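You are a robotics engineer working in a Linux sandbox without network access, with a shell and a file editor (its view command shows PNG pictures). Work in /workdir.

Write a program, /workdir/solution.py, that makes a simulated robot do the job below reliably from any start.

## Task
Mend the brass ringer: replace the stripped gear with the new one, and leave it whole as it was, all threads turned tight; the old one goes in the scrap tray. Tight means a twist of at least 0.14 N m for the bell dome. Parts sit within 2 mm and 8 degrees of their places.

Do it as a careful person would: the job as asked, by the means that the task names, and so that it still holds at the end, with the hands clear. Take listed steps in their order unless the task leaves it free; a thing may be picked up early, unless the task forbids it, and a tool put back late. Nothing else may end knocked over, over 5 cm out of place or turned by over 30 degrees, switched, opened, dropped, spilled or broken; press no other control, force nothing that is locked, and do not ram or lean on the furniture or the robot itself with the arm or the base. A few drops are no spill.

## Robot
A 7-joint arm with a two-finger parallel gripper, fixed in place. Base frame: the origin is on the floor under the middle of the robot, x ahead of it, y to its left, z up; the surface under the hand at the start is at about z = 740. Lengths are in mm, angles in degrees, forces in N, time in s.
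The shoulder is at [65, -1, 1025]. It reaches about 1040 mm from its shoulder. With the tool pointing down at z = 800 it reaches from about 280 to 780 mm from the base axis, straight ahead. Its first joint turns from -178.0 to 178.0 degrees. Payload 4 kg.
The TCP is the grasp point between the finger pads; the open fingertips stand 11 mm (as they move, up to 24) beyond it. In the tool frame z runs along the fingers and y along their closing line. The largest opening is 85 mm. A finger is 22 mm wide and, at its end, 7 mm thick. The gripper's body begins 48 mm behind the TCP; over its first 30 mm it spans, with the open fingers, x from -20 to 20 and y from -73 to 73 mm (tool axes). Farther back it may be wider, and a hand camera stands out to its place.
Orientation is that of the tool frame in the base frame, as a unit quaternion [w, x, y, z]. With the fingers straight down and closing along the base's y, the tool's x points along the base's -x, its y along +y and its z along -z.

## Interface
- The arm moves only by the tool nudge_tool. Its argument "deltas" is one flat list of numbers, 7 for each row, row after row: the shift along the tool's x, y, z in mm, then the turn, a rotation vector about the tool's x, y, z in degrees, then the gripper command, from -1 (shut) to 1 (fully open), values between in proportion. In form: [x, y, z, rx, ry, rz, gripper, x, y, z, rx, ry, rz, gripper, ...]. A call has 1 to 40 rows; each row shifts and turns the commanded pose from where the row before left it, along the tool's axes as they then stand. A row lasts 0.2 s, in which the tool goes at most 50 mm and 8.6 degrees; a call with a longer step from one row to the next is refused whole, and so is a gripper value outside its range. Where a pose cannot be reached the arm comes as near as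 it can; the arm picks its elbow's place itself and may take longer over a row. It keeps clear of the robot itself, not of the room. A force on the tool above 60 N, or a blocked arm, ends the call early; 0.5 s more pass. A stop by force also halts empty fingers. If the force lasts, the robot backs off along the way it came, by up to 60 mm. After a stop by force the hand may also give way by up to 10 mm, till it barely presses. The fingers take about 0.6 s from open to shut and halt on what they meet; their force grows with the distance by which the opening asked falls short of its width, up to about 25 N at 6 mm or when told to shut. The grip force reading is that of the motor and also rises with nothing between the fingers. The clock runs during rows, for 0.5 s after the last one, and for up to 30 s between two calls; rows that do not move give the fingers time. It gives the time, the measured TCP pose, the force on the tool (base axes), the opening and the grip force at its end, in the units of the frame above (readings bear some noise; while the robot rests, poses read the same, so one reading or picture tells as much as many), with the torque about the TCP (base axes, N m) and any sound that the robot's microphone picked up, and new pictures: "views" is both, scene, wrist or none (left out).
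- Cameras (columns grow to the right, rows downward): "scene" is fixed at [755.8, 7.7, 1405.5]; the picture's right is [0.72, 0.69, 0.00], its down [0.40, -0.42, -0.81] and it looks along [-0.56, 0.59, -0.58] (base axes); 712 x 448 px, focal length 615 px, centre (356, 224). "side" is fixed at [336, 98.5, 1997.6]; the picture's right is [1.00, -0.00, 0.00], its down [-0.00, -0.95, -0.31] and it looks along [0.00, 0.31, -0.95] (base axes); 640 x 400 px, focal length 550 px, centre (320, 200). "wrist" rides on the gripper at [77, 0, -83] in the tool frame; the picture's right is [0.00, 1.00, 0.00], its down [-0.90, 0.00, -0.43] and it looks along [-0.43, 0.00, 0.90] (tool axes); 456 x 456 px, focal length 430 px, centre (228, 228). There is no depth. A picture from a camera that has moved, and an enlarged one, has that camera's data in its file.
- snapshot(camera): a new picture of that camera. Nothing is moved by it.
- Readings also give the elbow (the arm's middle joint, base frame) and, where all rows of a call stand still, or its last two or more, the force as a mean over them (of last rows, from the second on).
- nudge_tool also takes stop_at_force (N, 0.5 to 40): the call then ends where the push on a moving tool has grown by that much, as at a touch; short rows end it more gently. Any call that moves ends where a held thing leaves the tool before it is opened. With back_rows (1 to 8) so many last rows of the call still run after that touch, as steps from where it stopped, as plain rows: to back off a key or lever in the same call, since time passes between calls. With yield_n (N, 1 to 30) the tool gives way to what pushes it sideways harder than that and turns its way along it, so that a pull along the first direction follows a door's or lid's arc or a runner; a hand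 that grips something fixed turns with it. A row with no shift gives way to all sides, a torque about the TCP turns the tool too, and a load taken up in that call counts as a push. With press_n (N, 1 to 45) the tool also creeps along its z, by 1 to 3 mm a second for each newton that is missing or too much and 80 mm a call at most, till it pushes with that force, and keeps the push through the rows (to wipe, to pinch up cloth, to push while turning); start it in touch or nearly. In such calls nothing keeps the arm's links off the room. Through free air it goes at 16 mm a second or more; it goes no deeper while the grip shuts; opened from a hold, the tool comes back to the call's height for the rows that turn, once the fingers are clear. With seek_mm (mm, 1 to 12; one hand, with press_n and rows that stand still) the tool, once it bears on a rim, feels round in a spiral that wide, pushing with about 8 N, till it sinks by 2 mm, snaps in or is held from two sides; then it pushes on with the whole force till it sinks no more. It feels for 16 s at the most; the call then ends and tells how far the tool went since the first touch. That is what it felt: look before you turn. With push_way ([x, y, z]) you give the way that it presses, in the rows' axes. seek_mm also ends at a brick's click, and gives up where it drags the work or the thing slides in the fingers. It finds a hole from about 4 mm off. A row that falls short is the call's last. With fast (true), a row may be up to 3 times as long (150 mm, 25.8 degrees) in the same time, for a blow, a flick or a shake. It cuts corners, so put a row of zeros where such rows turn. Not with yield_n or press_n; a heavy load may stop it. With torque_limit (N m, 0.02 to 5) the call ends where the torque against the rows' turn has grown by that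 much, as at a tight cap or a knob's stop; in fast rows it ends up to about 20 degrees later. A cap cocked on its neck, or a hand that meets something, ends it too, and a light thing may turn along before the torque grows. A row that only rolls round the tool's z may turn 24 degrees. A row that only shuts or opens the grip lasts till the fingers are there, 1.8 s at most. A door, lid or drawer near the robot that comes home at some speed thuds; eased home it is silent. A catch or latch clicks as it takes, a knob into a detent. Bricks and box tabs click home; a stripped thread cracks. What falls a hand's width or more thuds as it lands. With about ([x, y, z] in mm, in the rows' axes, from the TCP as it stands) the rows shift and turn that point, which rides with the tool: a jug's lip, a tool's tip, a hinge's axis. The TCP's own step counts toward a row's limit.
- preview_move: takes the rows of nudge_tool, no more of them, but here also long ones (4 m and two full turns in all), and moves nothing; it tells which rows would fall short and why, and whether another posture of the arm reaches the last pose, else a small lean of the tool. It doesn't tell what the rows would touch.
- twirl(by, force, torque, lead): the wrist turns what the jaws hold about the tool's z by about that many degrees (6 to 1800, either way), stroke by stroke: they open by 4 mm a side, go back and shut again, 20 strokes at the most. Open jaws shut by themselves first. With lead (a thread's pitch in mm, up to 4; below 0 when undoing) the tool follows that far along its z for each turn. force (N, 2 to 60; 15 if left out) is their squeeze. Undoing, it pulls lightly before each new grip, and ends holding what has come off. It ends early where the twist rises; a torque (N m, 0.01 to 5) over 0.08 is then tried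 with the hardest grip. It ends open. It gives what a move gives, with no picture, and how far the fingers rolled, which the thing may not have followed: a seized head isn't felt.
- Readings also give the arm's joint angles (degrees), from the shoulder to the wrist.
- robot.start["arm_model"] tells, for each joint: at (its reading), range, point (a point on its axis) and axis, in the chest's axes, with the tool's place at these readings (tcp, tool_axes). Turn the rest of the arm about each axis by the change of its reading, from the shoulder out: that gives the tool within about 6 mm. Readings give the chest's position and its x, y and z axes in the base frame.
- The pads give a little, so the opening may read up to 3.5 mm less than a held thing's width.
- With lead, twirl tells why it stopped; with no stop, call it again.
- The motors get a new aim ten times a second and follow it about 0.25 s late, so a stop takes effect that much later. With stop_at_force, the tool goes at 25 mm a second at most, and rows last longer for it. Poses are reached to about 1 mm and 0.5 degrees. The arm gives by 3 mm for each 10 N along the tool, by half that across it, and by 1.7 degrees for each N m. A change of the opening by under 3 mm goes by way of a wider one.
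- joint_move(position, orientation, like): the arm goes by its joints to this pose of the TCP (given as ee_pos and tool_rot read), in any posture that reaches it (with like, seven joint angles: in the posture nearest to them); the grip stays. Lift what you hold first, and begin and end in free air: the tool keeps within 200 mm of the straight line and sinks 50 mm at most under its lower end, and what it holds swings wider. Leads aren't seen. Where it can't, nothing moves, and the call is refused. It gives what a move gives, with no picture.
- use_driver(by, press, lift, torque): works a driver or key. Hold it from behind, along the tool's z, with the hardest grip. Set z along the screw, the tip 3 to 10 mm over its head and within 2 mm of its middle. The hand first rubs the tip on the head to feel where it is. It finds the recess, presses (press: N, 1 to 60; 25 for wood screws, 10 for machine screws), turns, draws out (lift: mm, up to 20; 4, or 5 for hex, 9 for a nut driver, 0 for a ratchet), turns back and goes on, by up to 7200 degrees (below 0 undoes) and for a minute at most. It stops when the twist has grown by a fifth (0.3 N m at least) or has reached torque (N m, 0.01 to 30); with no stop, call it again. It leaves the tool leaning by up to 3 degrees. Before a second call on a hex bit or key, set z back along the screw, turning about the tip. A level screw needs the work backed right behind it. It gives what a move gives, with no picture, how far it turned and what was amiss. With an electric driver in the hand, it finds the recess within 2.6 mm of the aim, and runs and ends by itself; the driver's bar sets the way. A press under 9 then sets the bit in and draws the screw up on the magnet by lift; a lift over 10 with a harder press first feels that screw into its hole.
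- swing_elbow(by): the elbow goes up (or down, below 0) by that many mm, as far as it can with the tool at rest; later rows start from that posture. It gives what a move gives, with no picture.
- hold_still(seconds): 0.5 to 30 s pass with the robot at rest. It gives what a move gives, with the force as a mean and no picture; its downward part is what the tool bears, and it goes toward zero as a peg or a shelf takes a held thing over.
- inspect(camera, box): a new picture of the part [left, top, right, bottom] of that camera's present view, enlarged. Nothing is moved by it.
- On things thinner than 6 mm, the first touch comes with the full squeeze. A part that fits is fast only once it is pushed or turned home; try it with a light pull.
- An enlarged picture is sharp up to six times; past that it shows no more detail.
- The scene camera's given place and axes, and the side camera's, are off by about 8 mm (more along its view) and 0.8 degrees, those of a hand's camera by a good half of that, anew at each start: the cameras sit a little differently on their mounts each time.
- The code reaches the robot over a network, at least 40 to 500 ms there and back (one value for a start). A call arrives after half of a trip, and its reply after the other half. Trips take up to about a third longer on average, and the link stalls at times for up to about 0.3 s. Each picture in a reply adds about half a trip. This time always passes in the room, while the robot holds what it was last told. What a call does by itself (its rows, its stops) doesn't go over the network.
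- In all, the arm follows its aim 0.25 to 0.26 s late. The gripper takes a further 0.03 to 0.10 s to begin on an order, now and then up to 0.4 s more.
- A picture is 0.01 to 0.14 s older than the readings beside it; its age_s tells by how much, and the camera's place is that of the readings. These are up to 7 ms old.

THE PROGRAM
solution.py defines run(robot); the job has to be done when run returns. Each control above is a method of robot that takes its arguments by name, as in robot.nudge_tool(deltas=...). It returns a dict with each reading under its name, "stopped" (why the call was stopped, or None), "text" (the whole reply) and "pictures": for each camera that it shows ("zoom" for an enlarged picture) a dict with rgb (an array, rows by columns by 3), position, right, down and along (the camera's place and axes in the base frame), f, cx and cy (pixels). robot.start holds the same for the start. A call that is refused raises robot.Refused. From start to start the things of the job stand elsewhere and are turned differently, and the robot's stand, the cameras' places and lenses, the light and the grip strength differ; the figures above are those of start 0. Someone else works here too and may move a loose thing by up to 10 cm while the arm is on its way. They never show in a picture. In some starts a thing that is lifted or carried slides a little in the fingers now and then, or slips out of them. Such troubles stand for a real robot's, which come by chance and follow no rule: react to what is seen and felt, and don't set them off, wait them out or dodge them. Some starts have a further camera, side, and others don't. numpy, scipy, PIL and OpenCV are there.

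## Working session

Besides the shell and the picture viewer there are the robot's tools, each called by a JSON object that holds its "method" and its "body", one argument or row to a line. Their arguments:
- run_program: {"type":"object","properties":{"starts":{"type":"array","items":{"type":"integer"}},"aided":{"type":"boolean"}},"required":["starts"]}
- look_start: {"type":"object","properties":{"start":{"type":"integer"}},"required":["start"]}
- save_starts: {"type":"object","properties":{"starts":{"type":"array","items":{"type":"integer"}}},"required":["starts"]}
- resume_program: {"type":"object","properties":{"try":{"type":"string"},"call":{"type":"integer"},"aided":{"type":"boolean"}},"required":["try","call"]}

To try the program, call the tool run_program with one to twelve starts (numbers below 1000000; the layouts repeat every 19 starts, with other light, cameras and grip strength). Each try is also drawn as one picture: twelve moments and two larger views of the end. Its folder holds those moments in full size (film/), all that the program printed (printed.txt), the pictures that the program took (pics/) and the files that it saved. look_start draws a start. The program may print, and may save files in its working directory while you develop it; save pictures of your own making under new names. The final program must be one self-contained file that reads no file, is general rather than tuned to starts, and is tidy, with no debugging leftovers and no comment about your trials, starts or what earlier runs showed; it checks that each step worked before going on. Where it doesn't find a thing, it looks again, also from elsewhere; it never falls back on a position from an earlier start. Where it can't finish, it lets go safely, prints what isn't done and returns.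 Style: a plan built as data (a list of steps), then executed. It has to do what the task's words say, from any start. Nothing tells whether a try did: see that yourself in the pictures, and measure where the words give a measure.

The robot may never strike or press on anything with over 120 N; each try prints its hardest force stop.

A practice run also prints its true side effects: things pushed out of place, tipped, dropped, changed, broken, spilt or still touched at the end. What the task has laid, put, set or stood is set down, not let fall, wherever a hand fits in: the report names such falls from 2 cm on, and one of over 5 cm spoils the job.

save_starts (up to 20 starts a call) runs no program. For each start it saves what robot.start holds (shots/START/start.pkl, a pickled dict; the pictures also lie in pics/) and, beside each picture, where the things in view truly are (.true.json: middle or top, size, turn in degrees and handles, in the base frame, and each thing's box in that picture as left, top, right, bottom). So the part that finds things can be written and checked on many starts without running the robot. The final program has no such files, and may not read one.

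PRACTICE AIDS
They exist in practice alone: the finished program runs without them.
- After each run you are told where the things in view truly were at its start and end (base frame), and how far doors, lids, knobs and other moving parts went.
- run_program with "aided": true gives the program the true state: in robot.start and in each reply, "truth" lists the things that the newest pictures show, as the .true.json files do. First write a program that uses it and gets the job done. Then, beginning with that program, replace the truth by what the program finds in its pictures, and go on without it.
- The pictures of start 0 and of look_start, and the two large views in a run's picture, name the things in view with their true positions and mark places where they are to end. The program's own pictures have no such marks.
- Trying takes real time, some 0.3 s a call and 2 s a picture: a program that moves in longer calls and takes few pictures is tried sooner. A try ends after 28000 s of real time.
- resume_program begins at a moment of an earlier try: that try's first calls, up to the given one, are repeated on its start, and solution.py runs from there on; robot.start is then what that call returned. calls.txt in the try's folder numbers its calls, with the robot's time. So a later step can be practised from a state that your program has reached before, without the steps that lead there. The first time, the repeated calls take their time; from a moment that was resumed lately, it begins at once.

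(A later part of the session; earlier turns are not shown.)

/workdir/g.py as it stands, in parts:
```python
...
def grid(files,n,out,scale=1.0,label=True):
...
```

View /workdir/v/a.png

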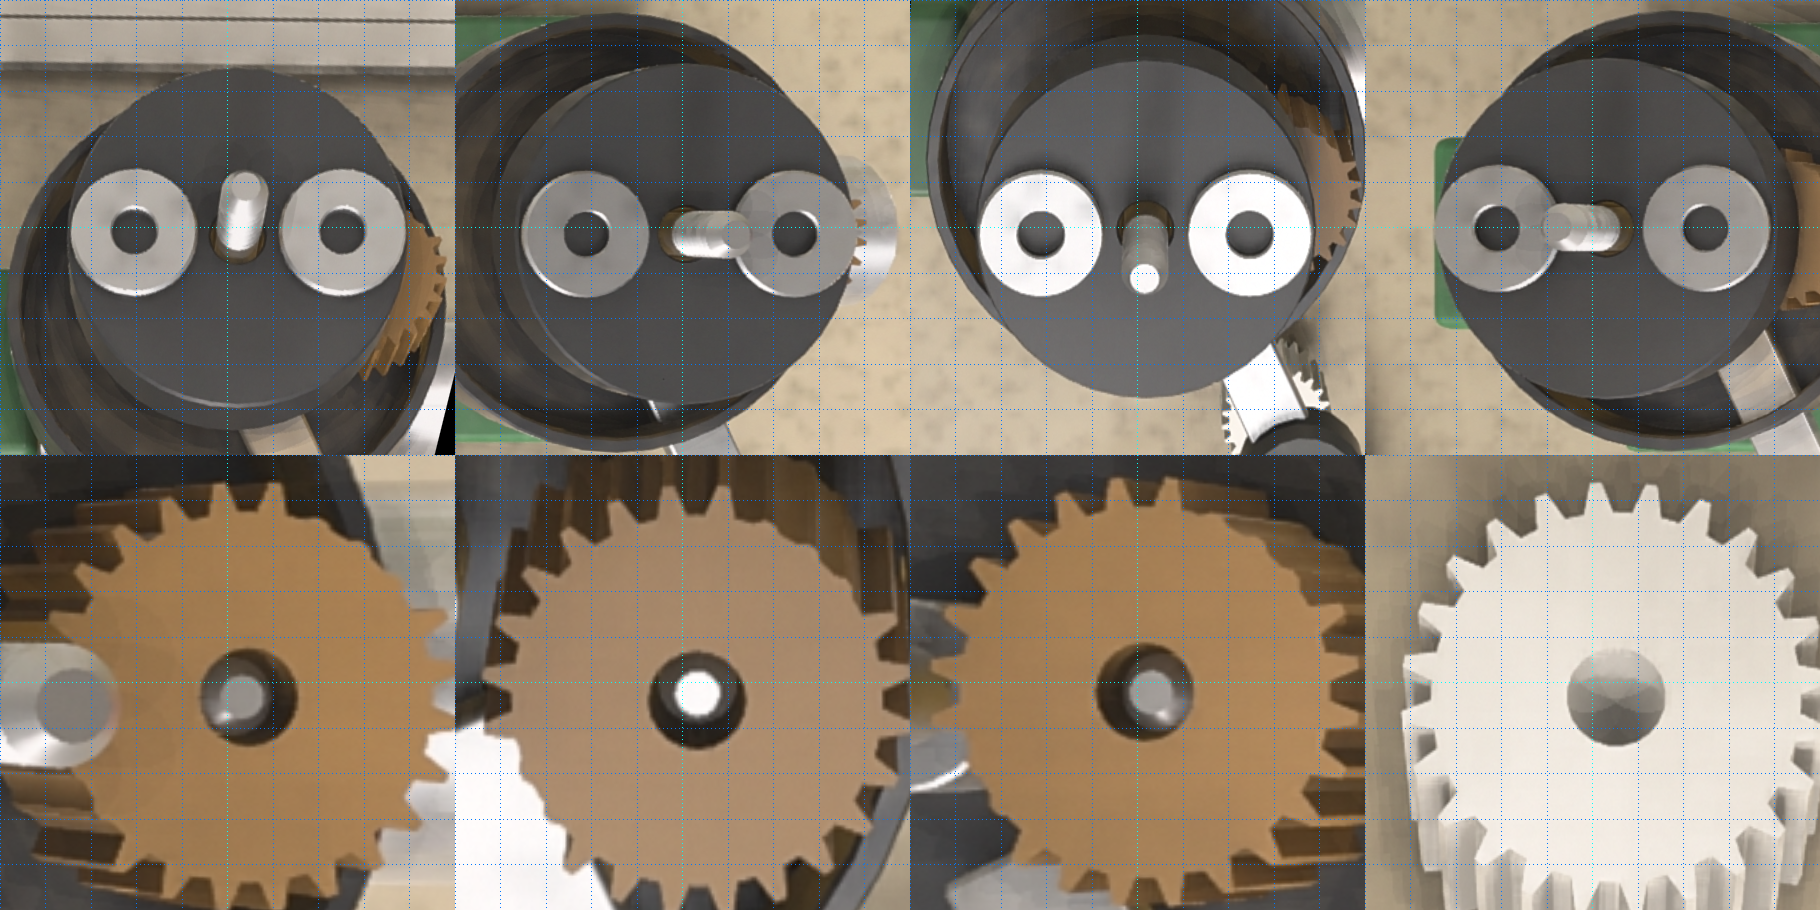

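```bash
cd /workdir && ls && cat aided.py && cat cal.py && cat m.py && cat g.py
```

```text
aided.py
body.py
cal.py
g.py
head.py
lib0.py
m.py
pics
runs
shots
solution.py
sq.py
start0
v
import numpy as np, pickle
from scipy.spatial.transform import Rotation as Rot
UP=np.array([0,0,1.])
def wrap(a): return (a+180)%360-180
def heading_of(v): return float(np.degrees(np.arctan2(v[1],v[0])))
def level(h):
    a=np.radians(h); return np.array([np.cos(a),np.sin(a),0.])
def tool_rot(h,pitch=0):
    x=level(h); R=np.column_stack([x,np.cross(-UP,x),-UP])
    return R@Rot.from_euler('y',pitch,degrees=True).as_matrix()
def swing(a,b):
    c=np.cross(a,b); n=np.linalg.norm(c)
    return c/n*np.arctan2(n,a@b) if n>1e-9 else np.zeros(3)
def split(R):
    lean=swing(-UP,R[:,2]); return heading_of(Rot.from_rotvec(-lean).apply(R[:,0])),lean
def tip(g): return np.sqrt(57.15**2-(g/2-5)**2)-32.6
LOG=open('log.txt','w')
def log(*a): print(*a,file=LOG,flush=True)
class Lost(Exception): pass
class Arm:
    def __init__(s,robot):
        s.robot=robot; s.grip=1.; s.note(robot.start); s.truth={}; s.n=0; s.held=None
        s.base=np.array(robot.start['chest position'])+robot.start['arm_model']['point'][0]
    def note(s,r):
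        s.reply=r; s.pos=np.array(r['ee_pos']); w,x,y,z=r['tool_rot']; s.rot=Rot.from_quat([x,y,z,w]).as_matrix(); s.gap=r['finger_gap']
        log(r['time'],r['ee_pos'],r['contact_force'],r['finger_gap'],r['grip_force'],r['joint angles'][6],[l for l in r['text'].split('\n')[8:] if not l.startswith(('chest','elbow','joint'))])
        return r
    def rel(s,p,h): return wrap(h-heading_of(p-s.base))
    def go(s,pos,rot=None,step=40,**kw):
        pos=np.array(pos,float); rot=s.rot if rot is None else rot
        h0,l0=split(s.rot); h1,l1=split(rot); j=s.reply['joint angles'][6]
        now=j+wrap(s.rel(s.pos,h0)-j)
        turn=s.rel(pos,h1)-now+wrap(heading_of(pos-s.base)-heading_of(s.pos-s.base))
        if abs(wrap(turn))<5: turn=wrap(turn)
        n=int(max(1,np.ceil(np.linalg.norm(pos-s.pos)/step),np.ceil((abs(turn)+np.degrees(np.linalg.norm(l1-l0)))/8)))
        rows=[];R=s.rot;d=(pos-s.pos)/n
        for k in range(1,n+1):
            N=Rot.from_rotvec(l0+(l1-l0)*k/n).as_matrix()@tool_rot(h0+turn*k/n)
            rows.append([*(R.T@d),*Rot.from_matrix(R.T@N).as_rotvec(degrees=True),s.grip]);R=N
        for k in range(0,n,40):
            r=s.note(s.robot.nudge_tool(deltas=[float(v) for row in rows[k:k+40] for v in row],**kw))
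            if s.held and s.gap<s.held-4: raise Lost
            if r['stopped']: return r['stopped']
    def settle(s,pos,rot,tol=.6):
        for i in range(5):
            e=pos-s.pos
            if np.hypot(*e[:2])<tol and abs(e[2])<1.2: break
            s.go(s.pos+.7*e,rot if i==0 else None)
    def fingers(s,mm):
        s.grip=float(np.clip(mm/42.5-1,-1,1)); s.note(s.robot.nudge_tool(deltas=[0,0,0,0,0,0,s.grip]*2))
    def look(s,name,cam='wrist'):
        r=s.robot.snapshot(camera=cam); s.n+=1
        s.truth.update({t['name']:t for t in r['truth']})
        pickle.dump(dict(pic=r['pictures'][cam],pos=s.pos,rot=s.rot,truth=r['truth'],gap=s.gap),open(f'p{s.n:02d}_{name}.pkl','wb'))
        log('look',name,[(t['name'],t.get('centre'),t.get('tilt')) for t in r['truth'] if 'gear' in t['name'] or 'bell' in t['name']])
    def C(s,n):
        t=s.truth[n]; return np.array(t.get('centre') or t['top'],float)
def run(robot):
    a=Arm(robot); a.truth={t['name']:t for t in robot.start['truth']}
    D=a.C('bell dome'); psi=a.truth['bell dome']['yaw']; az=heading_of(D-a.base); sg=np.sign(a.reply['joint angles'][6])
    for k,(rel,z,pitch) in enumerate([(135,260,0),(45,260,0),(-45,260,0),(-135,260,0),(-90,170,20),(90,170,-20)]):
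        a.go([D[0],D[1],740+z],tool_rot(az+sg*rel,pitch)); a.look(f'survey{k}')
    ex,ey=level(psi),level(psi+90); O=D*[1,1,0]
    R=tool_rot(psi)
    a.fingers(72); a.go(O+UP*880,R); a.look('dome')
    z=835.7
    for i in range(8):
        a.go(O+UP*z,a.rot if i else R,stop_at_force=None if i else 8) if 0 else a.go(O+UP*z,a.rot if i else R,step=10)
        r=a.note(robot.twirl(by=-600,force=30,lead=-0.8)); z+=abs(r['fingers rolled'])/360*.8
        if a.gap<60: break
    a.grip=-1.
    W={'bell dome':55,'bell striker':38,'new gear':16.5,'stripped gear':16.5}
    GZ={'bell dome':10.5,'bell striker':20.5,'new gear':25.3,'stripped gear':25.3}
    def pick(n):
        for i in range(4):
            P=a.C(n); onr=P[2]>790
            h=psi
            if not onr and n=='new gear' and np.hypot(*(P-D)[:2])<95:
                h=heading_of(P-D)
                if abs(a.rel(P,h))>150: h+=180
            Rg=tool_rot(h)
            a.fingers(W[n]+13)
            a.go(a.pos*[1,1,0]+UP*max(a.pos[2],880)); a.go(P*[1,1,0]+UP*880,Rg); a.look('over_'+n[-4:])
            if np.linalg.norm(a.C(n)-P)>3: print('moved far',n,P,a.C(n)); continue
            if a.truth[n]['tilt']>15: print('GIVE UP',a.truth[n]); raise SystemExit
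            G=P+UP*GZ[n]
            a.go(G+UP*25,Rg); a.settle(G+UP*25,Rg); a.look('near_'+n[-4:])
            if np.linalg.norm(a.C(n)-P)>3: print('moved near',n,P,a.C(n)); continue
            a.go(G,Rg,step=3,stop_at_force=4); a.fingers(0)
            if abs(a.gap-W[n])<3: a.held=W[n]; return
            print('missed',n,a.gap); a.look('missed','scene')
        raise SystemExit
    def lift(): a.go(a.pos+UP*30,step=4); a.go(a.pos*[1,1,0]+UP*880,step=20)
    def release(n): a.held=None; a.fingers(W[n]+13); a.go(a.pos+UP*35,step=10)
    def put(n,P,floor=740):
        lift(); a.go(P*[1,1,0]+UP*880,R,step=25); a.go(P*[1,1,0]+UP*(floor+48),R,step=20); a.look('hand_'+n[-4:])
        a.go(P*[1,1,0]+UP*(floor+10),R,step=1.5,stop_at_force=3); release(n); a.look('put_'+n[-4:])
    def fit(n,P,ztop,zseat):
        lift(); a.go(P*[1,1,0]+UP*880,R,step=25); a.look('fit_'+n[-4:])
        off=a.pos-a.C(n); log('off',off,a.truth[n])
        if abs(off[2]-GZ[n])>2.2 or a.truth[n]['tilt']>3: print('slid',n,off,a.truth[n]['tilt'])
        for dx,dy in [(0,0),(1,0),(-1,0),(0,1),(0,-1),(1,1),(-1,-1),(1,-1),(-1,1)]:
            T=P*[1,1,0]+off+[dx,dy,ztop+3]
            a.go(T,R,step=5); a.settle(T,R,.4)
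            a.go(a.pos*[1,1,0]+UP*(zseat+off[2]-3),step=.7,stop_at_force=7,yield_n=1.5)
            log('depth',a.pos[2]-off[2]-zseat)
            if a.pos[2]-off[2]<zseat+1.8: break
            print('retry',n); a.go(a.pos+UP*5,step=2)
        release(n); a.look('fitted_'+n[-4:])
    def job(n,f,have=False):
        for i in range(4):
            try:
                if not have: pick(n)
                have=False; return f()
            except Lost:
                a.held=None; p=a.pos.copy(); txt=a.reply['stopped']; a.go(a.pos+UP*30); a.look('lost','scene'); a.look('lost')
                print('LOST',n,'at',p,'->',a.truth[n]['centre'],a.truth[n]['tilt'],'ringer',D,txt[:40] if txt else None)
    def spot(avoid):
        for u,v in [(-130,-30),(-130,-110),(-200,-70),(-210,10),(-60,-120),(-280,-50),(-280,-120)]:
            P=O+u*ex+v*ey
            if all(np.hypot(*(a.C(n)-P)[:2])>75 for n in avoid) and np.hypot(*P[:2])>300: return P
    try:
        a.held=55; job('bell dome',lambda:put('bell dome',spot(['new gear'])),True)
        a.go(a.pos*[1,1,0]+UP*880); a.go(O+UP*880,R); a.look('open')
        job('bell striker',lambda:put('bell striker',spot(['new gear','bell dome'])))
        job('stripped gear',lambda:(a.look('tray','scene'),put('stripped gear',a.C('scrap tray'),744)))
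        job('new gear',lambda:fit('new gear',O+16*ex,823,812))
        job('bell striker',lambda:fit('bell striker',O,840,818))
        job('bell dome',lambda:fit('bell dome',O,832,829))
    except SystemExit: return
    z=838.7; a.fingers(70)
    for i in range(6):
        a.go(O+UP*z,a.rot,step=10)
        r=a.note(robot.twirl(by=600,force=15,lead=0.8,torque=0.22)); z-=abs(r['fingers rolled'])/360*.8
        if r['stopped']: print(r['stopped']); break
    a.fingers(85); a.go(O+UP*920)
import numpy as np, cv2, pickle, glob, itertools, time
from scipy.optimize import least_squares
from scipy.spatial.transform import Rotation as Rot
class View:
    def __init__(s,pic,mount=np.zeros(6)):
        s.rgb=pic['rgb']; s.f=pic['f']; s.centre=np.array([pic['cx'],pic['cy']])-HALF
        s.given=(np.array(pic['position'],float),Rot.from_matrix(np.column_stack([pic['right'],pic['down'],pic['along']])).as_matrix())
        s.remount(mount)
    def remount(s,m):
        p,A=s.given; s.pos=p+A@m[:3]; s.axes=A@Rot.from_rotvec(m[3:6],degrees=True).as_matrix(); return s
    def project(s,P):
        v=(P-s.pos)@s.axes; return s.centre+s.f*v[...,:2]/np.maximum(v[...,2:],1e-3)
    def on_level(s,px,z):
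        px=np.asarray(px,float); d=np.concatenate([(px-s.centre)/s.f,np.ones(px.shape[:-1]+(1,))],-1)@s.axes.T
        return s.pos+d*((z-s.pos[2])/d[...,2:])
    def sample(s,P,img=None):
        m=s.project(P).astype(np.float32)
        return cv2.remap(s.rgb if img is None else img,m[...,0],m[...,1],cv2.INTER_LINEAR)
HALF=0.5
def grid_at(c,z,half,res,psi=0):
    t=np.arange(-half,half+1e-6,res); x,y=np.meshgrid(t,t); a=np.radians(psi)
    return np.stack([c[0]+x*np.cos(a)-y*np.sin(a),c[1]+x*np.sin(a)+y*np.cos(a),np.full_like(x,z)],-1)
def calibrate(views,c,z0,verbose=False):
    x=np.zeros(7); res=0.8; T=16
    for reach in (14,4,3):
        G=grid_at(c,z0+x[6],190,res); maps=[]
        for v in views:
            v.remount(x); g=np.log(v.sample(G).astype(np.float32).mean(-1)+4)
            seen=v.sample(G,np.ones(v.rgb.shape[:2],np.float32))>.99
            b=cv2.GaussianBlur(g,(0,0),1.0)-cv2.GaussianBlur(g,(0,0),4)
            ok=cv2.erode((seen&(abs(b)<.09)).astype(np.uint8),np.ones((2*T+5,2*T+5),np.uint8))
            maps.append((np.clip(b,-.09,.09),ok))
        pairs=[]; S=int(reach/res)+1; N=G.shape[0]
        for i,j in itertools.combinations(range(len(views)),2):
            A,B=[],[]
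            for r in range(T+S,N-T-S,20):
                for q in range(T+S,N-T-S,20):
                    if not(maps[i][1][r,q] and maps[j][1][r,q]): continue
                    sc=cv2.matchTemplate(maps[j][0][r-T-S:r+T+S+1,q-T-S:q+T+S+1],maps[i][0][r-T:r+T+1,q-T:q+T+1],cv2.TM_CCOEFF_NORMED)
                    _,top,_,(u,w)=cv2.minMaxLoc(sc)
                    if top<.55 or not(0<u<2*S and 0<w<2*S): continue
                    pk=lambda a,b,c:.5*(a-c)/(a-2*b+c-1e-9)
                    A.append(G[r,q]); B.append(G[r,q]+res*np.array([u-S+pk(*sc[w,u-1:u+2]),w-S+pk(*sc[w-1:w+2,u]),0]))
            if A: pairs.append((i,j,views[i].project(np.array(A)),views[j].project(np.array(B))))
        def f(x):
            for v in views: v.remount(x)
            return np.concatenate([(views[i].on_level(a,z0+x[6])-views[j].on_level(b,z0+x[6]))[:,:2].ravel() for i,j,a,b in pairs]+[x/[30,30,30,5,5,5,100]])
        sol=least_squares(f,x,loss='soft_l1' if reach>10 else 'cauchy',f_scale=.3); x=sol.x
        if verbose: print(reach,len(sol.fun)//2,np.round(x,2),np.median(abs(sol.fun)).round(3),[len(p[2]) for p in pairs])
    f(x); return x
if __name__=='__main__':
  np.set_printoptions(suppress=True,linewidth=200)
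  for s in (0,1,4,5,7,17):
    ds=[pickle.load(open(f,'rb')) for f in sorted(glob.glob(f'runs/018_start{s}/p0*survey*.pkl'))]
    D=[t for t in ds[0]['truth'] if t['name']=='bell dome'][0]['centre']
    vs=[View(d['pic']) for d in ds]; t=time.time()
    x=calibrate(vs,D,740,True)
    print(s,'cam in tool',np.round(ds[0]['rot'].T@(vs[0].pos-ds[0]['pos']),1),'given',np.round(ds[0]['rot'].T@(vs[0].given[0]-ds[0]['pos']),1),round(time.time()-t,1))
from cal import *
from g import grid
np.set_printoptions(suppress=True,linewidth=200,precision=2)
M0=np.array([1.97,-3.12,-5.07,-0.17,0.11,-0.2])
def V(f): return View(pickle.load(open(f,'rb'))['pic'],M0)
def ortho(v,c,z,half,res,step):
    G=grid_at(c,z,half,res); im=np.ascontiguousarray(v.sample(G)[::-1])
    n=im.shape[0]
    for t in np.arange(-(half//step)*step,half+.1,step):
        k=int(round((t+half)/res)); col=(0,255,255) if t==0 else (0,120,255)
        im[k:k+1,::4]=col; im[::4,k:k+1]=col
    return im
import sys,numpy as np,cv2
from PIL import Image
def grid(files,n,out,scale=1.0,label=True):
    l=[np.array(Image.open(f).convert('RGB')) if isinstance(f,str) else f for f in files]
    if scale!=1: l=[cv2.resize(i,None,fx=scale,fy=scale,interpolation=cv2.INTER_AREA if scale<1 else cv2.INTER_CUBIC) for i in l]
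    H=max(i.shape[0] for i in l);W=max(i.shape[1] for i in l)
    o=[]
    for f,i in zip(files,l):
        c=np.zeros((H,W,3),np.uint8);c[:i.shape[0],:i.shape[1]]=i
        if label and isinstance(f,str): cv2.putText(c,'/'.join(f.split('/')[-3:]).replace('runs/','').replace('pics/','')[-40:],(3,12),0,0.42,(0,255,255),1)
        o.append(c)
    while len(o)%n:o.append(o[0]*0)
    Image.fromarray(np.vstack([np.hstack(o[i:i+n]) for i in range(0,len(o),n)])).save(out)
if __name__=='__main__':
    grid(sys.argv[4:],int(sys.argv[2]),sys.argv[1],float(sys.argv[3]))
```

```bash
cd /workdir && ls runs runs/018_start0 shots/0 shots/0/pics && cat shots/0/pics/*scene*.true.json | head -80
```

```text
runs:
002_start0
003_start0
004_start0
005_start0
006_start0
007_start0
008_start0
009_start0
010_start0
011_start0
012_start0
013_start0
014_start0
015_start0
016_start0
017_start0
018_start0
018_start1
018_start17
018_start4
018_start5
018_start7
019_start5

runs/018_start0:
calls.txt
film
film.png
log.txt
p01_survey0.pkl
p02_survey1.pkl
p03_survey2.pkl
p04_survey3.pkl
p05_survey4.pkl
p06_survey5.pkl
p07_dome.pkl
p08_lost.pkl
p09_lost.pkl
p10_over_dome.pkl
p11_near_dome.pkl
p12_hand_dome.pkl
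p13_put_dome.pkl
p14_open.pkl
p15_over_iker.pkl
p16_near_iker.pkl
p17_hand_iker.pkl
p18_put_iker.pkl
p19_over_gear.pkl
p20_near_gear.pkl
p21_tray.pkl
p22_hand_gear.pkl
p23_put_gear.pkl
p24_over_gear.pkl
p25_near_gear.pkl
p26_fit_gear.pkl
p27_fitted_gear.pkl
p28_over_iker.pkl
p29_near_iker.pkl
p30_over_iker.pkl
p31_near_iker.pkl
p32_fit_iker.pkl
p33_fitted_iker.pkl
p34_over_dome.pkl
p35_near_dome.pkl
p36_fit_dome.pkl
p37_fitted_dome.pkl
pics
printed.txt
solution.py

shots/0:
pics
start.pkl

shots/0/pics:
000_scene.json
000_scene.png
000_scene.true.json
000_side.json
000_side.png
000_side.true.json
000_wrist.json
000_wrist.png
000_wrist.true.json
{"time_s": 0.0, "things": [{"name": "new gear", "centre": [302.0, 490.0, 746.0], "size": [17.0, 16.0, 12.0], "yaw": 43.0, "tilt": 0, "foot_top_z": [740.0, 752.0], "box": [361, 316, 373, 329]}, {"name": "bell dome", "centre": [280.0, 568.0, 826.0], "size": [56.0, 56.0, 23.0], "yaw": 0.0, "tilt": 0, "foot_top_z": [814.0, 837.0], "box": [373, 240, 409, 270]}, {"name": "scrap tray", "top": [485.0, 533.0, 744.0], "size": [90.0, 70.0], "yaw": 0.0}, {"name": "leaflet", "centre": [293.0, 744.0, 873.0], "size": [420.0, 193.0, 265.0], "yaw": -1.0, "tilt": 0, "foot_top_z": [740.0, 1005.0], "box": [339, 66, 626, 336]}]}
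```

```bash
cd /workdir && python -c "
from g import grid
grid([f'shots/{i}/pics/000_scene.png' for i in (0,1,3,4,5,7)],2,'v/a.png',1.0)
"
```

```text
(no output)
```

View /workdir/v/a.png

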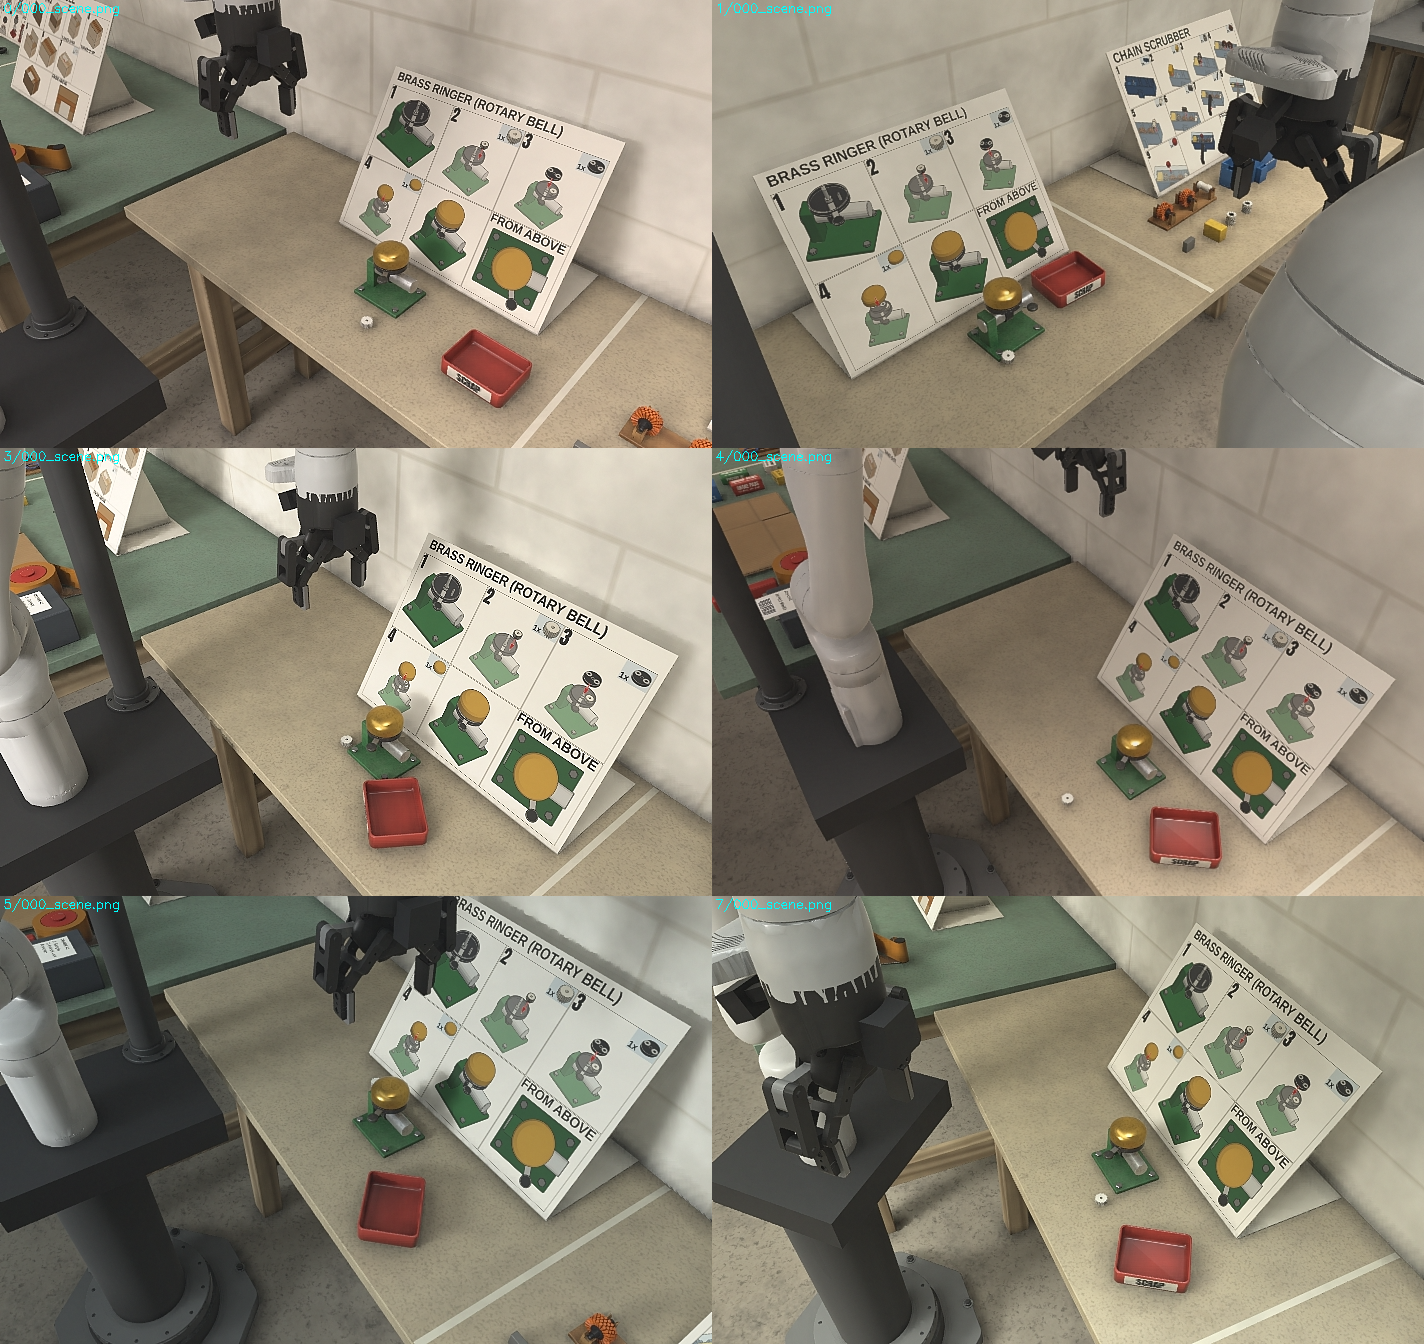

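```bash
cd /workdir && python -c "
import json,pickle,numpy as np,glob
np.set_printoptions(suppress=True,linewidth=200,precision=0)
for s in range(19):
    T={}
    for f in glob.glob(f'shots/{s}/pics/*.true.json'):
        for t in json.load(open(f))['things']: T[t['name']]=t
    st=pickle.load(open(f'shots/{s}/start.pkl','rb'))
    D=np.array(T['bell dome']['centre']);psi=T['bell dome']['yaw'];a=np.radians(psi);R=np.array([[np.cos(a),np.sin(a)],[-np.sin(a),np.cos(a)]])
    g=T.get('new gear');tr=T['scrap tray'];lf=T['leaflet']
    print(s,'dome',D,psi,'gear',None if g is None else (R@(np.array(g['centre'])-D)[:2],g['centre'][2],g['tilt']),'tray',R@(np.array(tr['top'])-D)[:2],tr['yaw']-psi,'leaf',R@(np.array(lf['centre'])-D)[:2],lf['yaw']-psi,'ee',np.array(st['ee_pos']),st['joint angles'][6],list(st['pictures']))
"
python -c "
from g import grid
import pickle,glob
grid([pickle.load(open(f,'rb'))['pic']['rgb'] for f in sorted(glob.glob('runs/018_start1/p0[1-7]*.pkl'))+sorted(glob.glob('runs/018_start4/p0[1-5]*.pkl'))],4,'v/a.png',0.9)
"
```

```text
0 dome [280. 568. 826.] 0.0 gear (array([ 22., -78.]), 746.0, 0) tray [205. -35.] 0.0 leaf [ 13. 176.] -1.0 ee [ 178.  424. 1069.] 105.8 ['scene', 'wrist', 'side']Traceback (most recent call last):
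  File "<string>", line 10, in <module>
    g=T.get('new gear');tr=T['scrap tray'];lf=T['leaflet']
                                              ~^^^^^^^^^^^
KeyError: 'leaflet'
```

View /workdir/v/a.png

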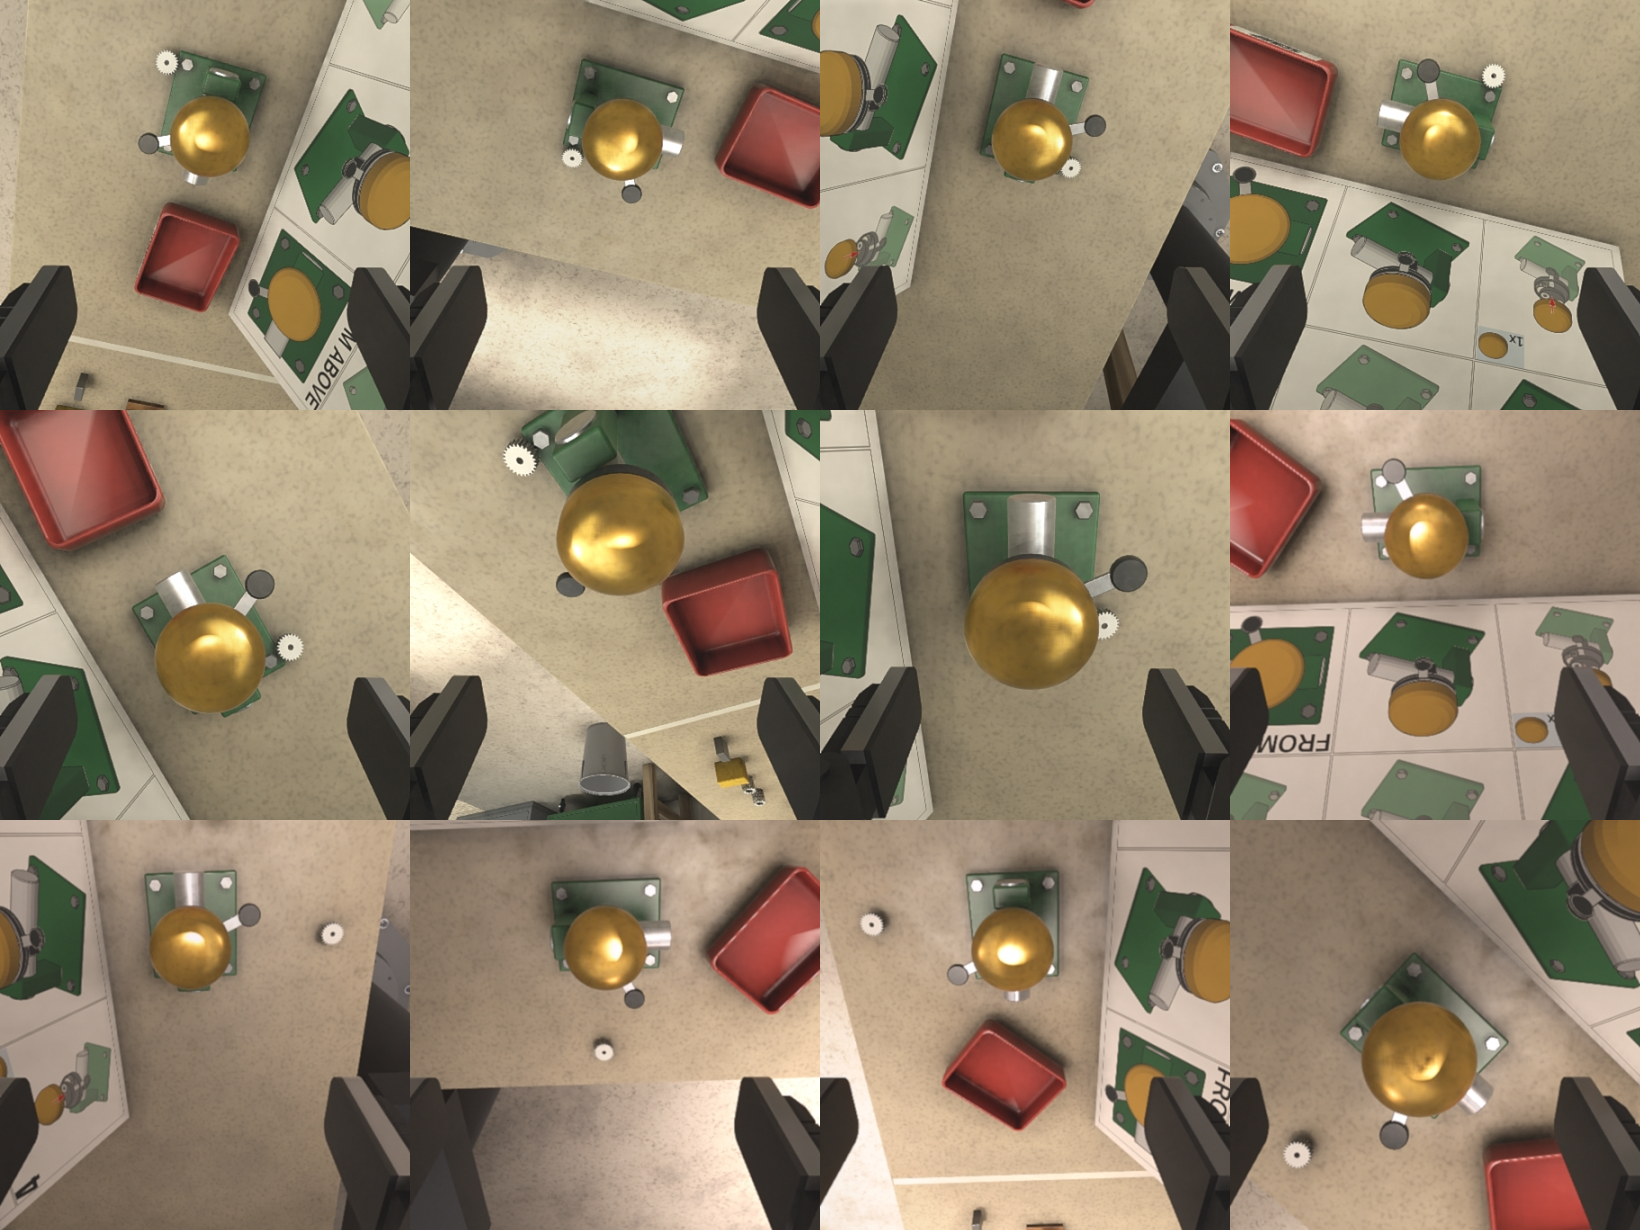

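```bash
cd /workdir && python -c "
import json,pickle,numpy as np,glob
np.set_printoptions(suppress=True,linewidth=200,precision=0)
for s in range(19):
    T={}
    for f in glob.glob(f'shots/{s}/pics/*.true.json'):
        for t in json.load(open(f))['things']: T[t['name']]=t
    st=pickle.load(open(f'shots/{s}/start.pkl','rb'))
    D=np.array(T['bell dome']['centre']);psi=T['bell dome']['yaw'];a=np.radians(psi);R=np.array([[np.cos(a),np.sin(a)],[-np.sin(a),np.cos(a)]])
    g=T.get('new gear');tr=T['scrap tray'];lf=[v for k,v in T.items() if 'leaflet' in k]
    print(s,'dome',D,psi,'gear',None if g is None else (R@(np.array(g['centre'])-D)[:2],g['centre'][2],g['tilt']),'tray',R@(np.array(tr['top'])-D)[:2],tr['yaw']-psi,'leaf',[(R@(np.array(l['centre'])-D)[:2],l['yaw']-psi) for l in lf],'ee',np.array(st['ee_pos']),st['joint angles'][6])
print(list(T))
print(st['arm_model'])
"

```

```text
0 dome [280. 568. 826.] 0.0 gear (array([ 22., -78.]), 746.0, 0) tray [205. -35.] 0.0 leaf [(array([ 13., 176.]), -1.0)] ee [ 178.  424. 1069.] 105.8
1 dome [330. 468. 826.] 0.0 gear (array([-33., -45.]), 747.0, 11) tray [145.  15.] -6.0 leaf [] ee [ 438.  138. 1069.] 138.8Traceback (most recent call last):
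  File "<string>", line 11, in <module>
    print(s,'dome',D,psi,'gear',None if g is None else (R@(np.array(g['centre'])-D)[:2],g['centre'][2],g['tilt']),'tray',R@(np.array(tr['top'])-D)[:2],tr['yaw']-psi,'leaf',[(R@(np.array(l['centre'])-D)[:2],l['yaw']-psi) for l in lf],'ee',np.array(st['ee_pos']),st['joint angles'][6])
                                                                                                                                     ~~^^^^^^^
KeyError: 'top'
```

```bash
cd /workdir && python -c "
import json,pickle,numpy as np,glob
np.set_printoptions(suppress=True,linewidth=200,precision=0)
for s in range(19):
    T={}
    for f in glob.glob(f'shots/{s}/pics/*.true.json'):
        for t in json.load(open(f))['things']: T[t['name']]=t
    st=pickle.load(open(f'shots/{s}/start.pkl','rb'))
    D=np.array(T['bell dome']['centre']);psi=T['bell dome']['yaw'];a=np.radians(psi);R=np.array([[np.cos(a),np.sin(a)],[-np.sin(a),np.cos(a)]])
    g=T.get('new gear');tr=T['scrap tray'];lf=[v for k,v in T.items() if 'leaflet' in k]
    print(s,'dome',D,psi,'gear',None if g is None else (R@(np.array(g['centre'])-D)[:2],g['centre'][2],g['tilt']),'tray',R@(np.array(tr.get('top') or tr['centre'])-D)[:2],tr['yaw']-psi,'leaf',[(R@(np.array(l['centre'])-D)[:2],l['yaw']-psi) for l in lf],'ee',np.array(st['ee_pos']),st['joint angles'][6])
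print(list(T))
print(st['arm_model'])
"

```

```text
0 dome [280. 568. 826.] 0.0 gear (array([ 22., -78.]), 746.0, 0) tray [205. -35.] 0.0 leaf [(array([ 13., 176.]), -1.0)] ee [ 178.  424. 1069.] 105.8
1 dome [330. 468. 826.] 0.0 gear (array([-33., -45.]), 747.0, 11) tray [145.  15.] -6.0 leaf [] ee [ 438.  138. 1069.] 138.8
2 dome [280. 568. 826.] 0.0 gear (array([ 10., -62.]), 746.0, 0) tray [148. -69.] 84.0 leaf [] ee [ 318.  332. 1026.] 127.6
3 dome [330. 418. 826.] 0.0 gear (array([-59., -27.]), 746.0, 0) tray [ 97. -63.] -33.0 leaf [(array([ 68., 158.]), 1.0)] ee [ 242.  391. 1018.] 114.7
4 dome [ 368. -330.  826.] -90.0 gear (array([  -9., -119.]), 746.0, 0) tray [145. -17.] 50.0 leaf [(array([  8., 175.]), 0.0)] ee [ 453.  -79. 1095.] -164.2
5 dome [330. 418. 826.] 0.0 gear (array([-92.,  39.]), 746.0, 0) tray [133. -83.] -42.0 leaf [(array([ 39., 175.]), 2.0)] ee [ 430.  332. 1076.] 137.6
6 dome [330. 518. 826.] 0.0 gear (array([ 131., -116.]), 746.0, 0) tray [205. -35.] 0.0 leaf [] ee [ 371.  272. 1023.] 135.6
7 dome [529. 133. 826.] -45.0 gear (array([ 49., -66.]), 746.0, 0) tray [174. -48.] 56.0 leaf [] ee [ 398. -233. 1126.] -138.6
8 dome [280. 518. 826.] 0.0 gear (array([-118., -108.]), 746.0, 0) tray [192.   2.] -9.0 leaf [] ee [ 454.  300. 1064.] 140.3
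9 dome [230. 518. 826.] 0.0 gear (array([   2., -107.]), 746.0, 0) tray [105.   1.] 119.0 leaf [] ee [ 420.  188. 1019.] 139.8
10 dome [230. 468. 826.] 0.0 gear (array([ 90., -90.]), 746.0, 0) tray [205. -35.] 0.0 leaf [(array([  0., 176.]), 0.0)] ee [  70.  454. 1046.] 91.4
11 dome [380. 568. 826.] 0.0 gear (array([  6., -73.]), 746.0, 0) tray [182.  -8.] 123.0 leaf [] ee [ 270.  366. 1056.] 119.1
12 dome [330. 418. 826.] 0.0 gear (array([-20., -86.]), 746.0, 0) tray [205. -35.] 0.0 leaf [(array([ 14., 154.]), -1.0)] ee [ 373.  267. 1038.] 136.3
13 dome [280. 468. 826.] 0.0 gear (array([  42., -100.]), 746.0, 0) tray [138. -68.] 80.0 leaf [(array([ -1., 158.]), -3.0)] ee [ 324.  326. 1085.] 127.9
14 dome [330. 418. 826.] 0.0 gear (array([  32., -120.]), 746.0, 0) tray [205. -35.] 0.0 leaf [(array([-24., 171.]), 1.0)] ee [   4.  460. 1041.] 81.7
15 dome [330. 568. 826.] 0.0 gear (array([ 93., -81.]), 746.0, 0) tray [207.   2.] -171.0 leaf [] ee [ 324.  308. 1084.] 130.7
16 dome [330. 468. 826.] 0.0 gear (array([ 95., -71.]), 746.0, 0) tray [205. -35.] 0.0 leaf [] ee [ 498.   76. 1049.] 144.7
17 dome [ 522. -423.  826.] -135.0 gear (array([250.,  25.]), 746.0, 0) tray [119. -79.] 56.0 leaf [(array([ -8., 171.]), -3.0)] ee [ 443. -315. 1051.] -134.1
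18 dome [230. 468. 826.] 0.0 gear (array([-62., -80.]), 746.0, 0) tray [176.  -7.] -115.0 leaf [] ee [ 395.  233. 1073.] 138.6
['new gear', 'bell dome', 'scrap tray', 'swarf magnet', 'wiper pad']
{'at': [15.4, 15.29, -25.71, 85.32, 6.66, 80.89, 138.6], 'range': [[-175.0, 175.0], [-126.0, 126.0], [-175.0, 175.0], [2.0, 145.0], [-175.0, 175.0], [-117.0, 117.0], [-175.0, 175.0]], 'point': [[60.0, 0.0, -128.4], [61.4, -5.2, 0.0], [116.6, 3.4, 202.9], [166.0, 23.0, 406.6], [316.4, 163.8, 374.4], [394.8, 233.1, 357.6], [394.7, 233.2, 190.2]], 'axis': [[0.0, 0.0, 1.0], [-0.2656, 0.9641, 0.0], [-0.2543, -0.07, -0.9646], [-0.6427, 0.7575, 0.1144], [-0.7411, -0.6526, 0.1581], [-0.6609, 0.7505, -0.0001], [-0.0002, -0.0001, 1.0]], 'slides': [False, False, False, False, False, False, False], 'tcp': [394.7, 233.2, 48.1], 'tool_axes': [[-1.0, 0.0005, -0.0002], [0.0005, 1.0, 0.0001], [0.0002, 0.0001, -1.0]]}
```

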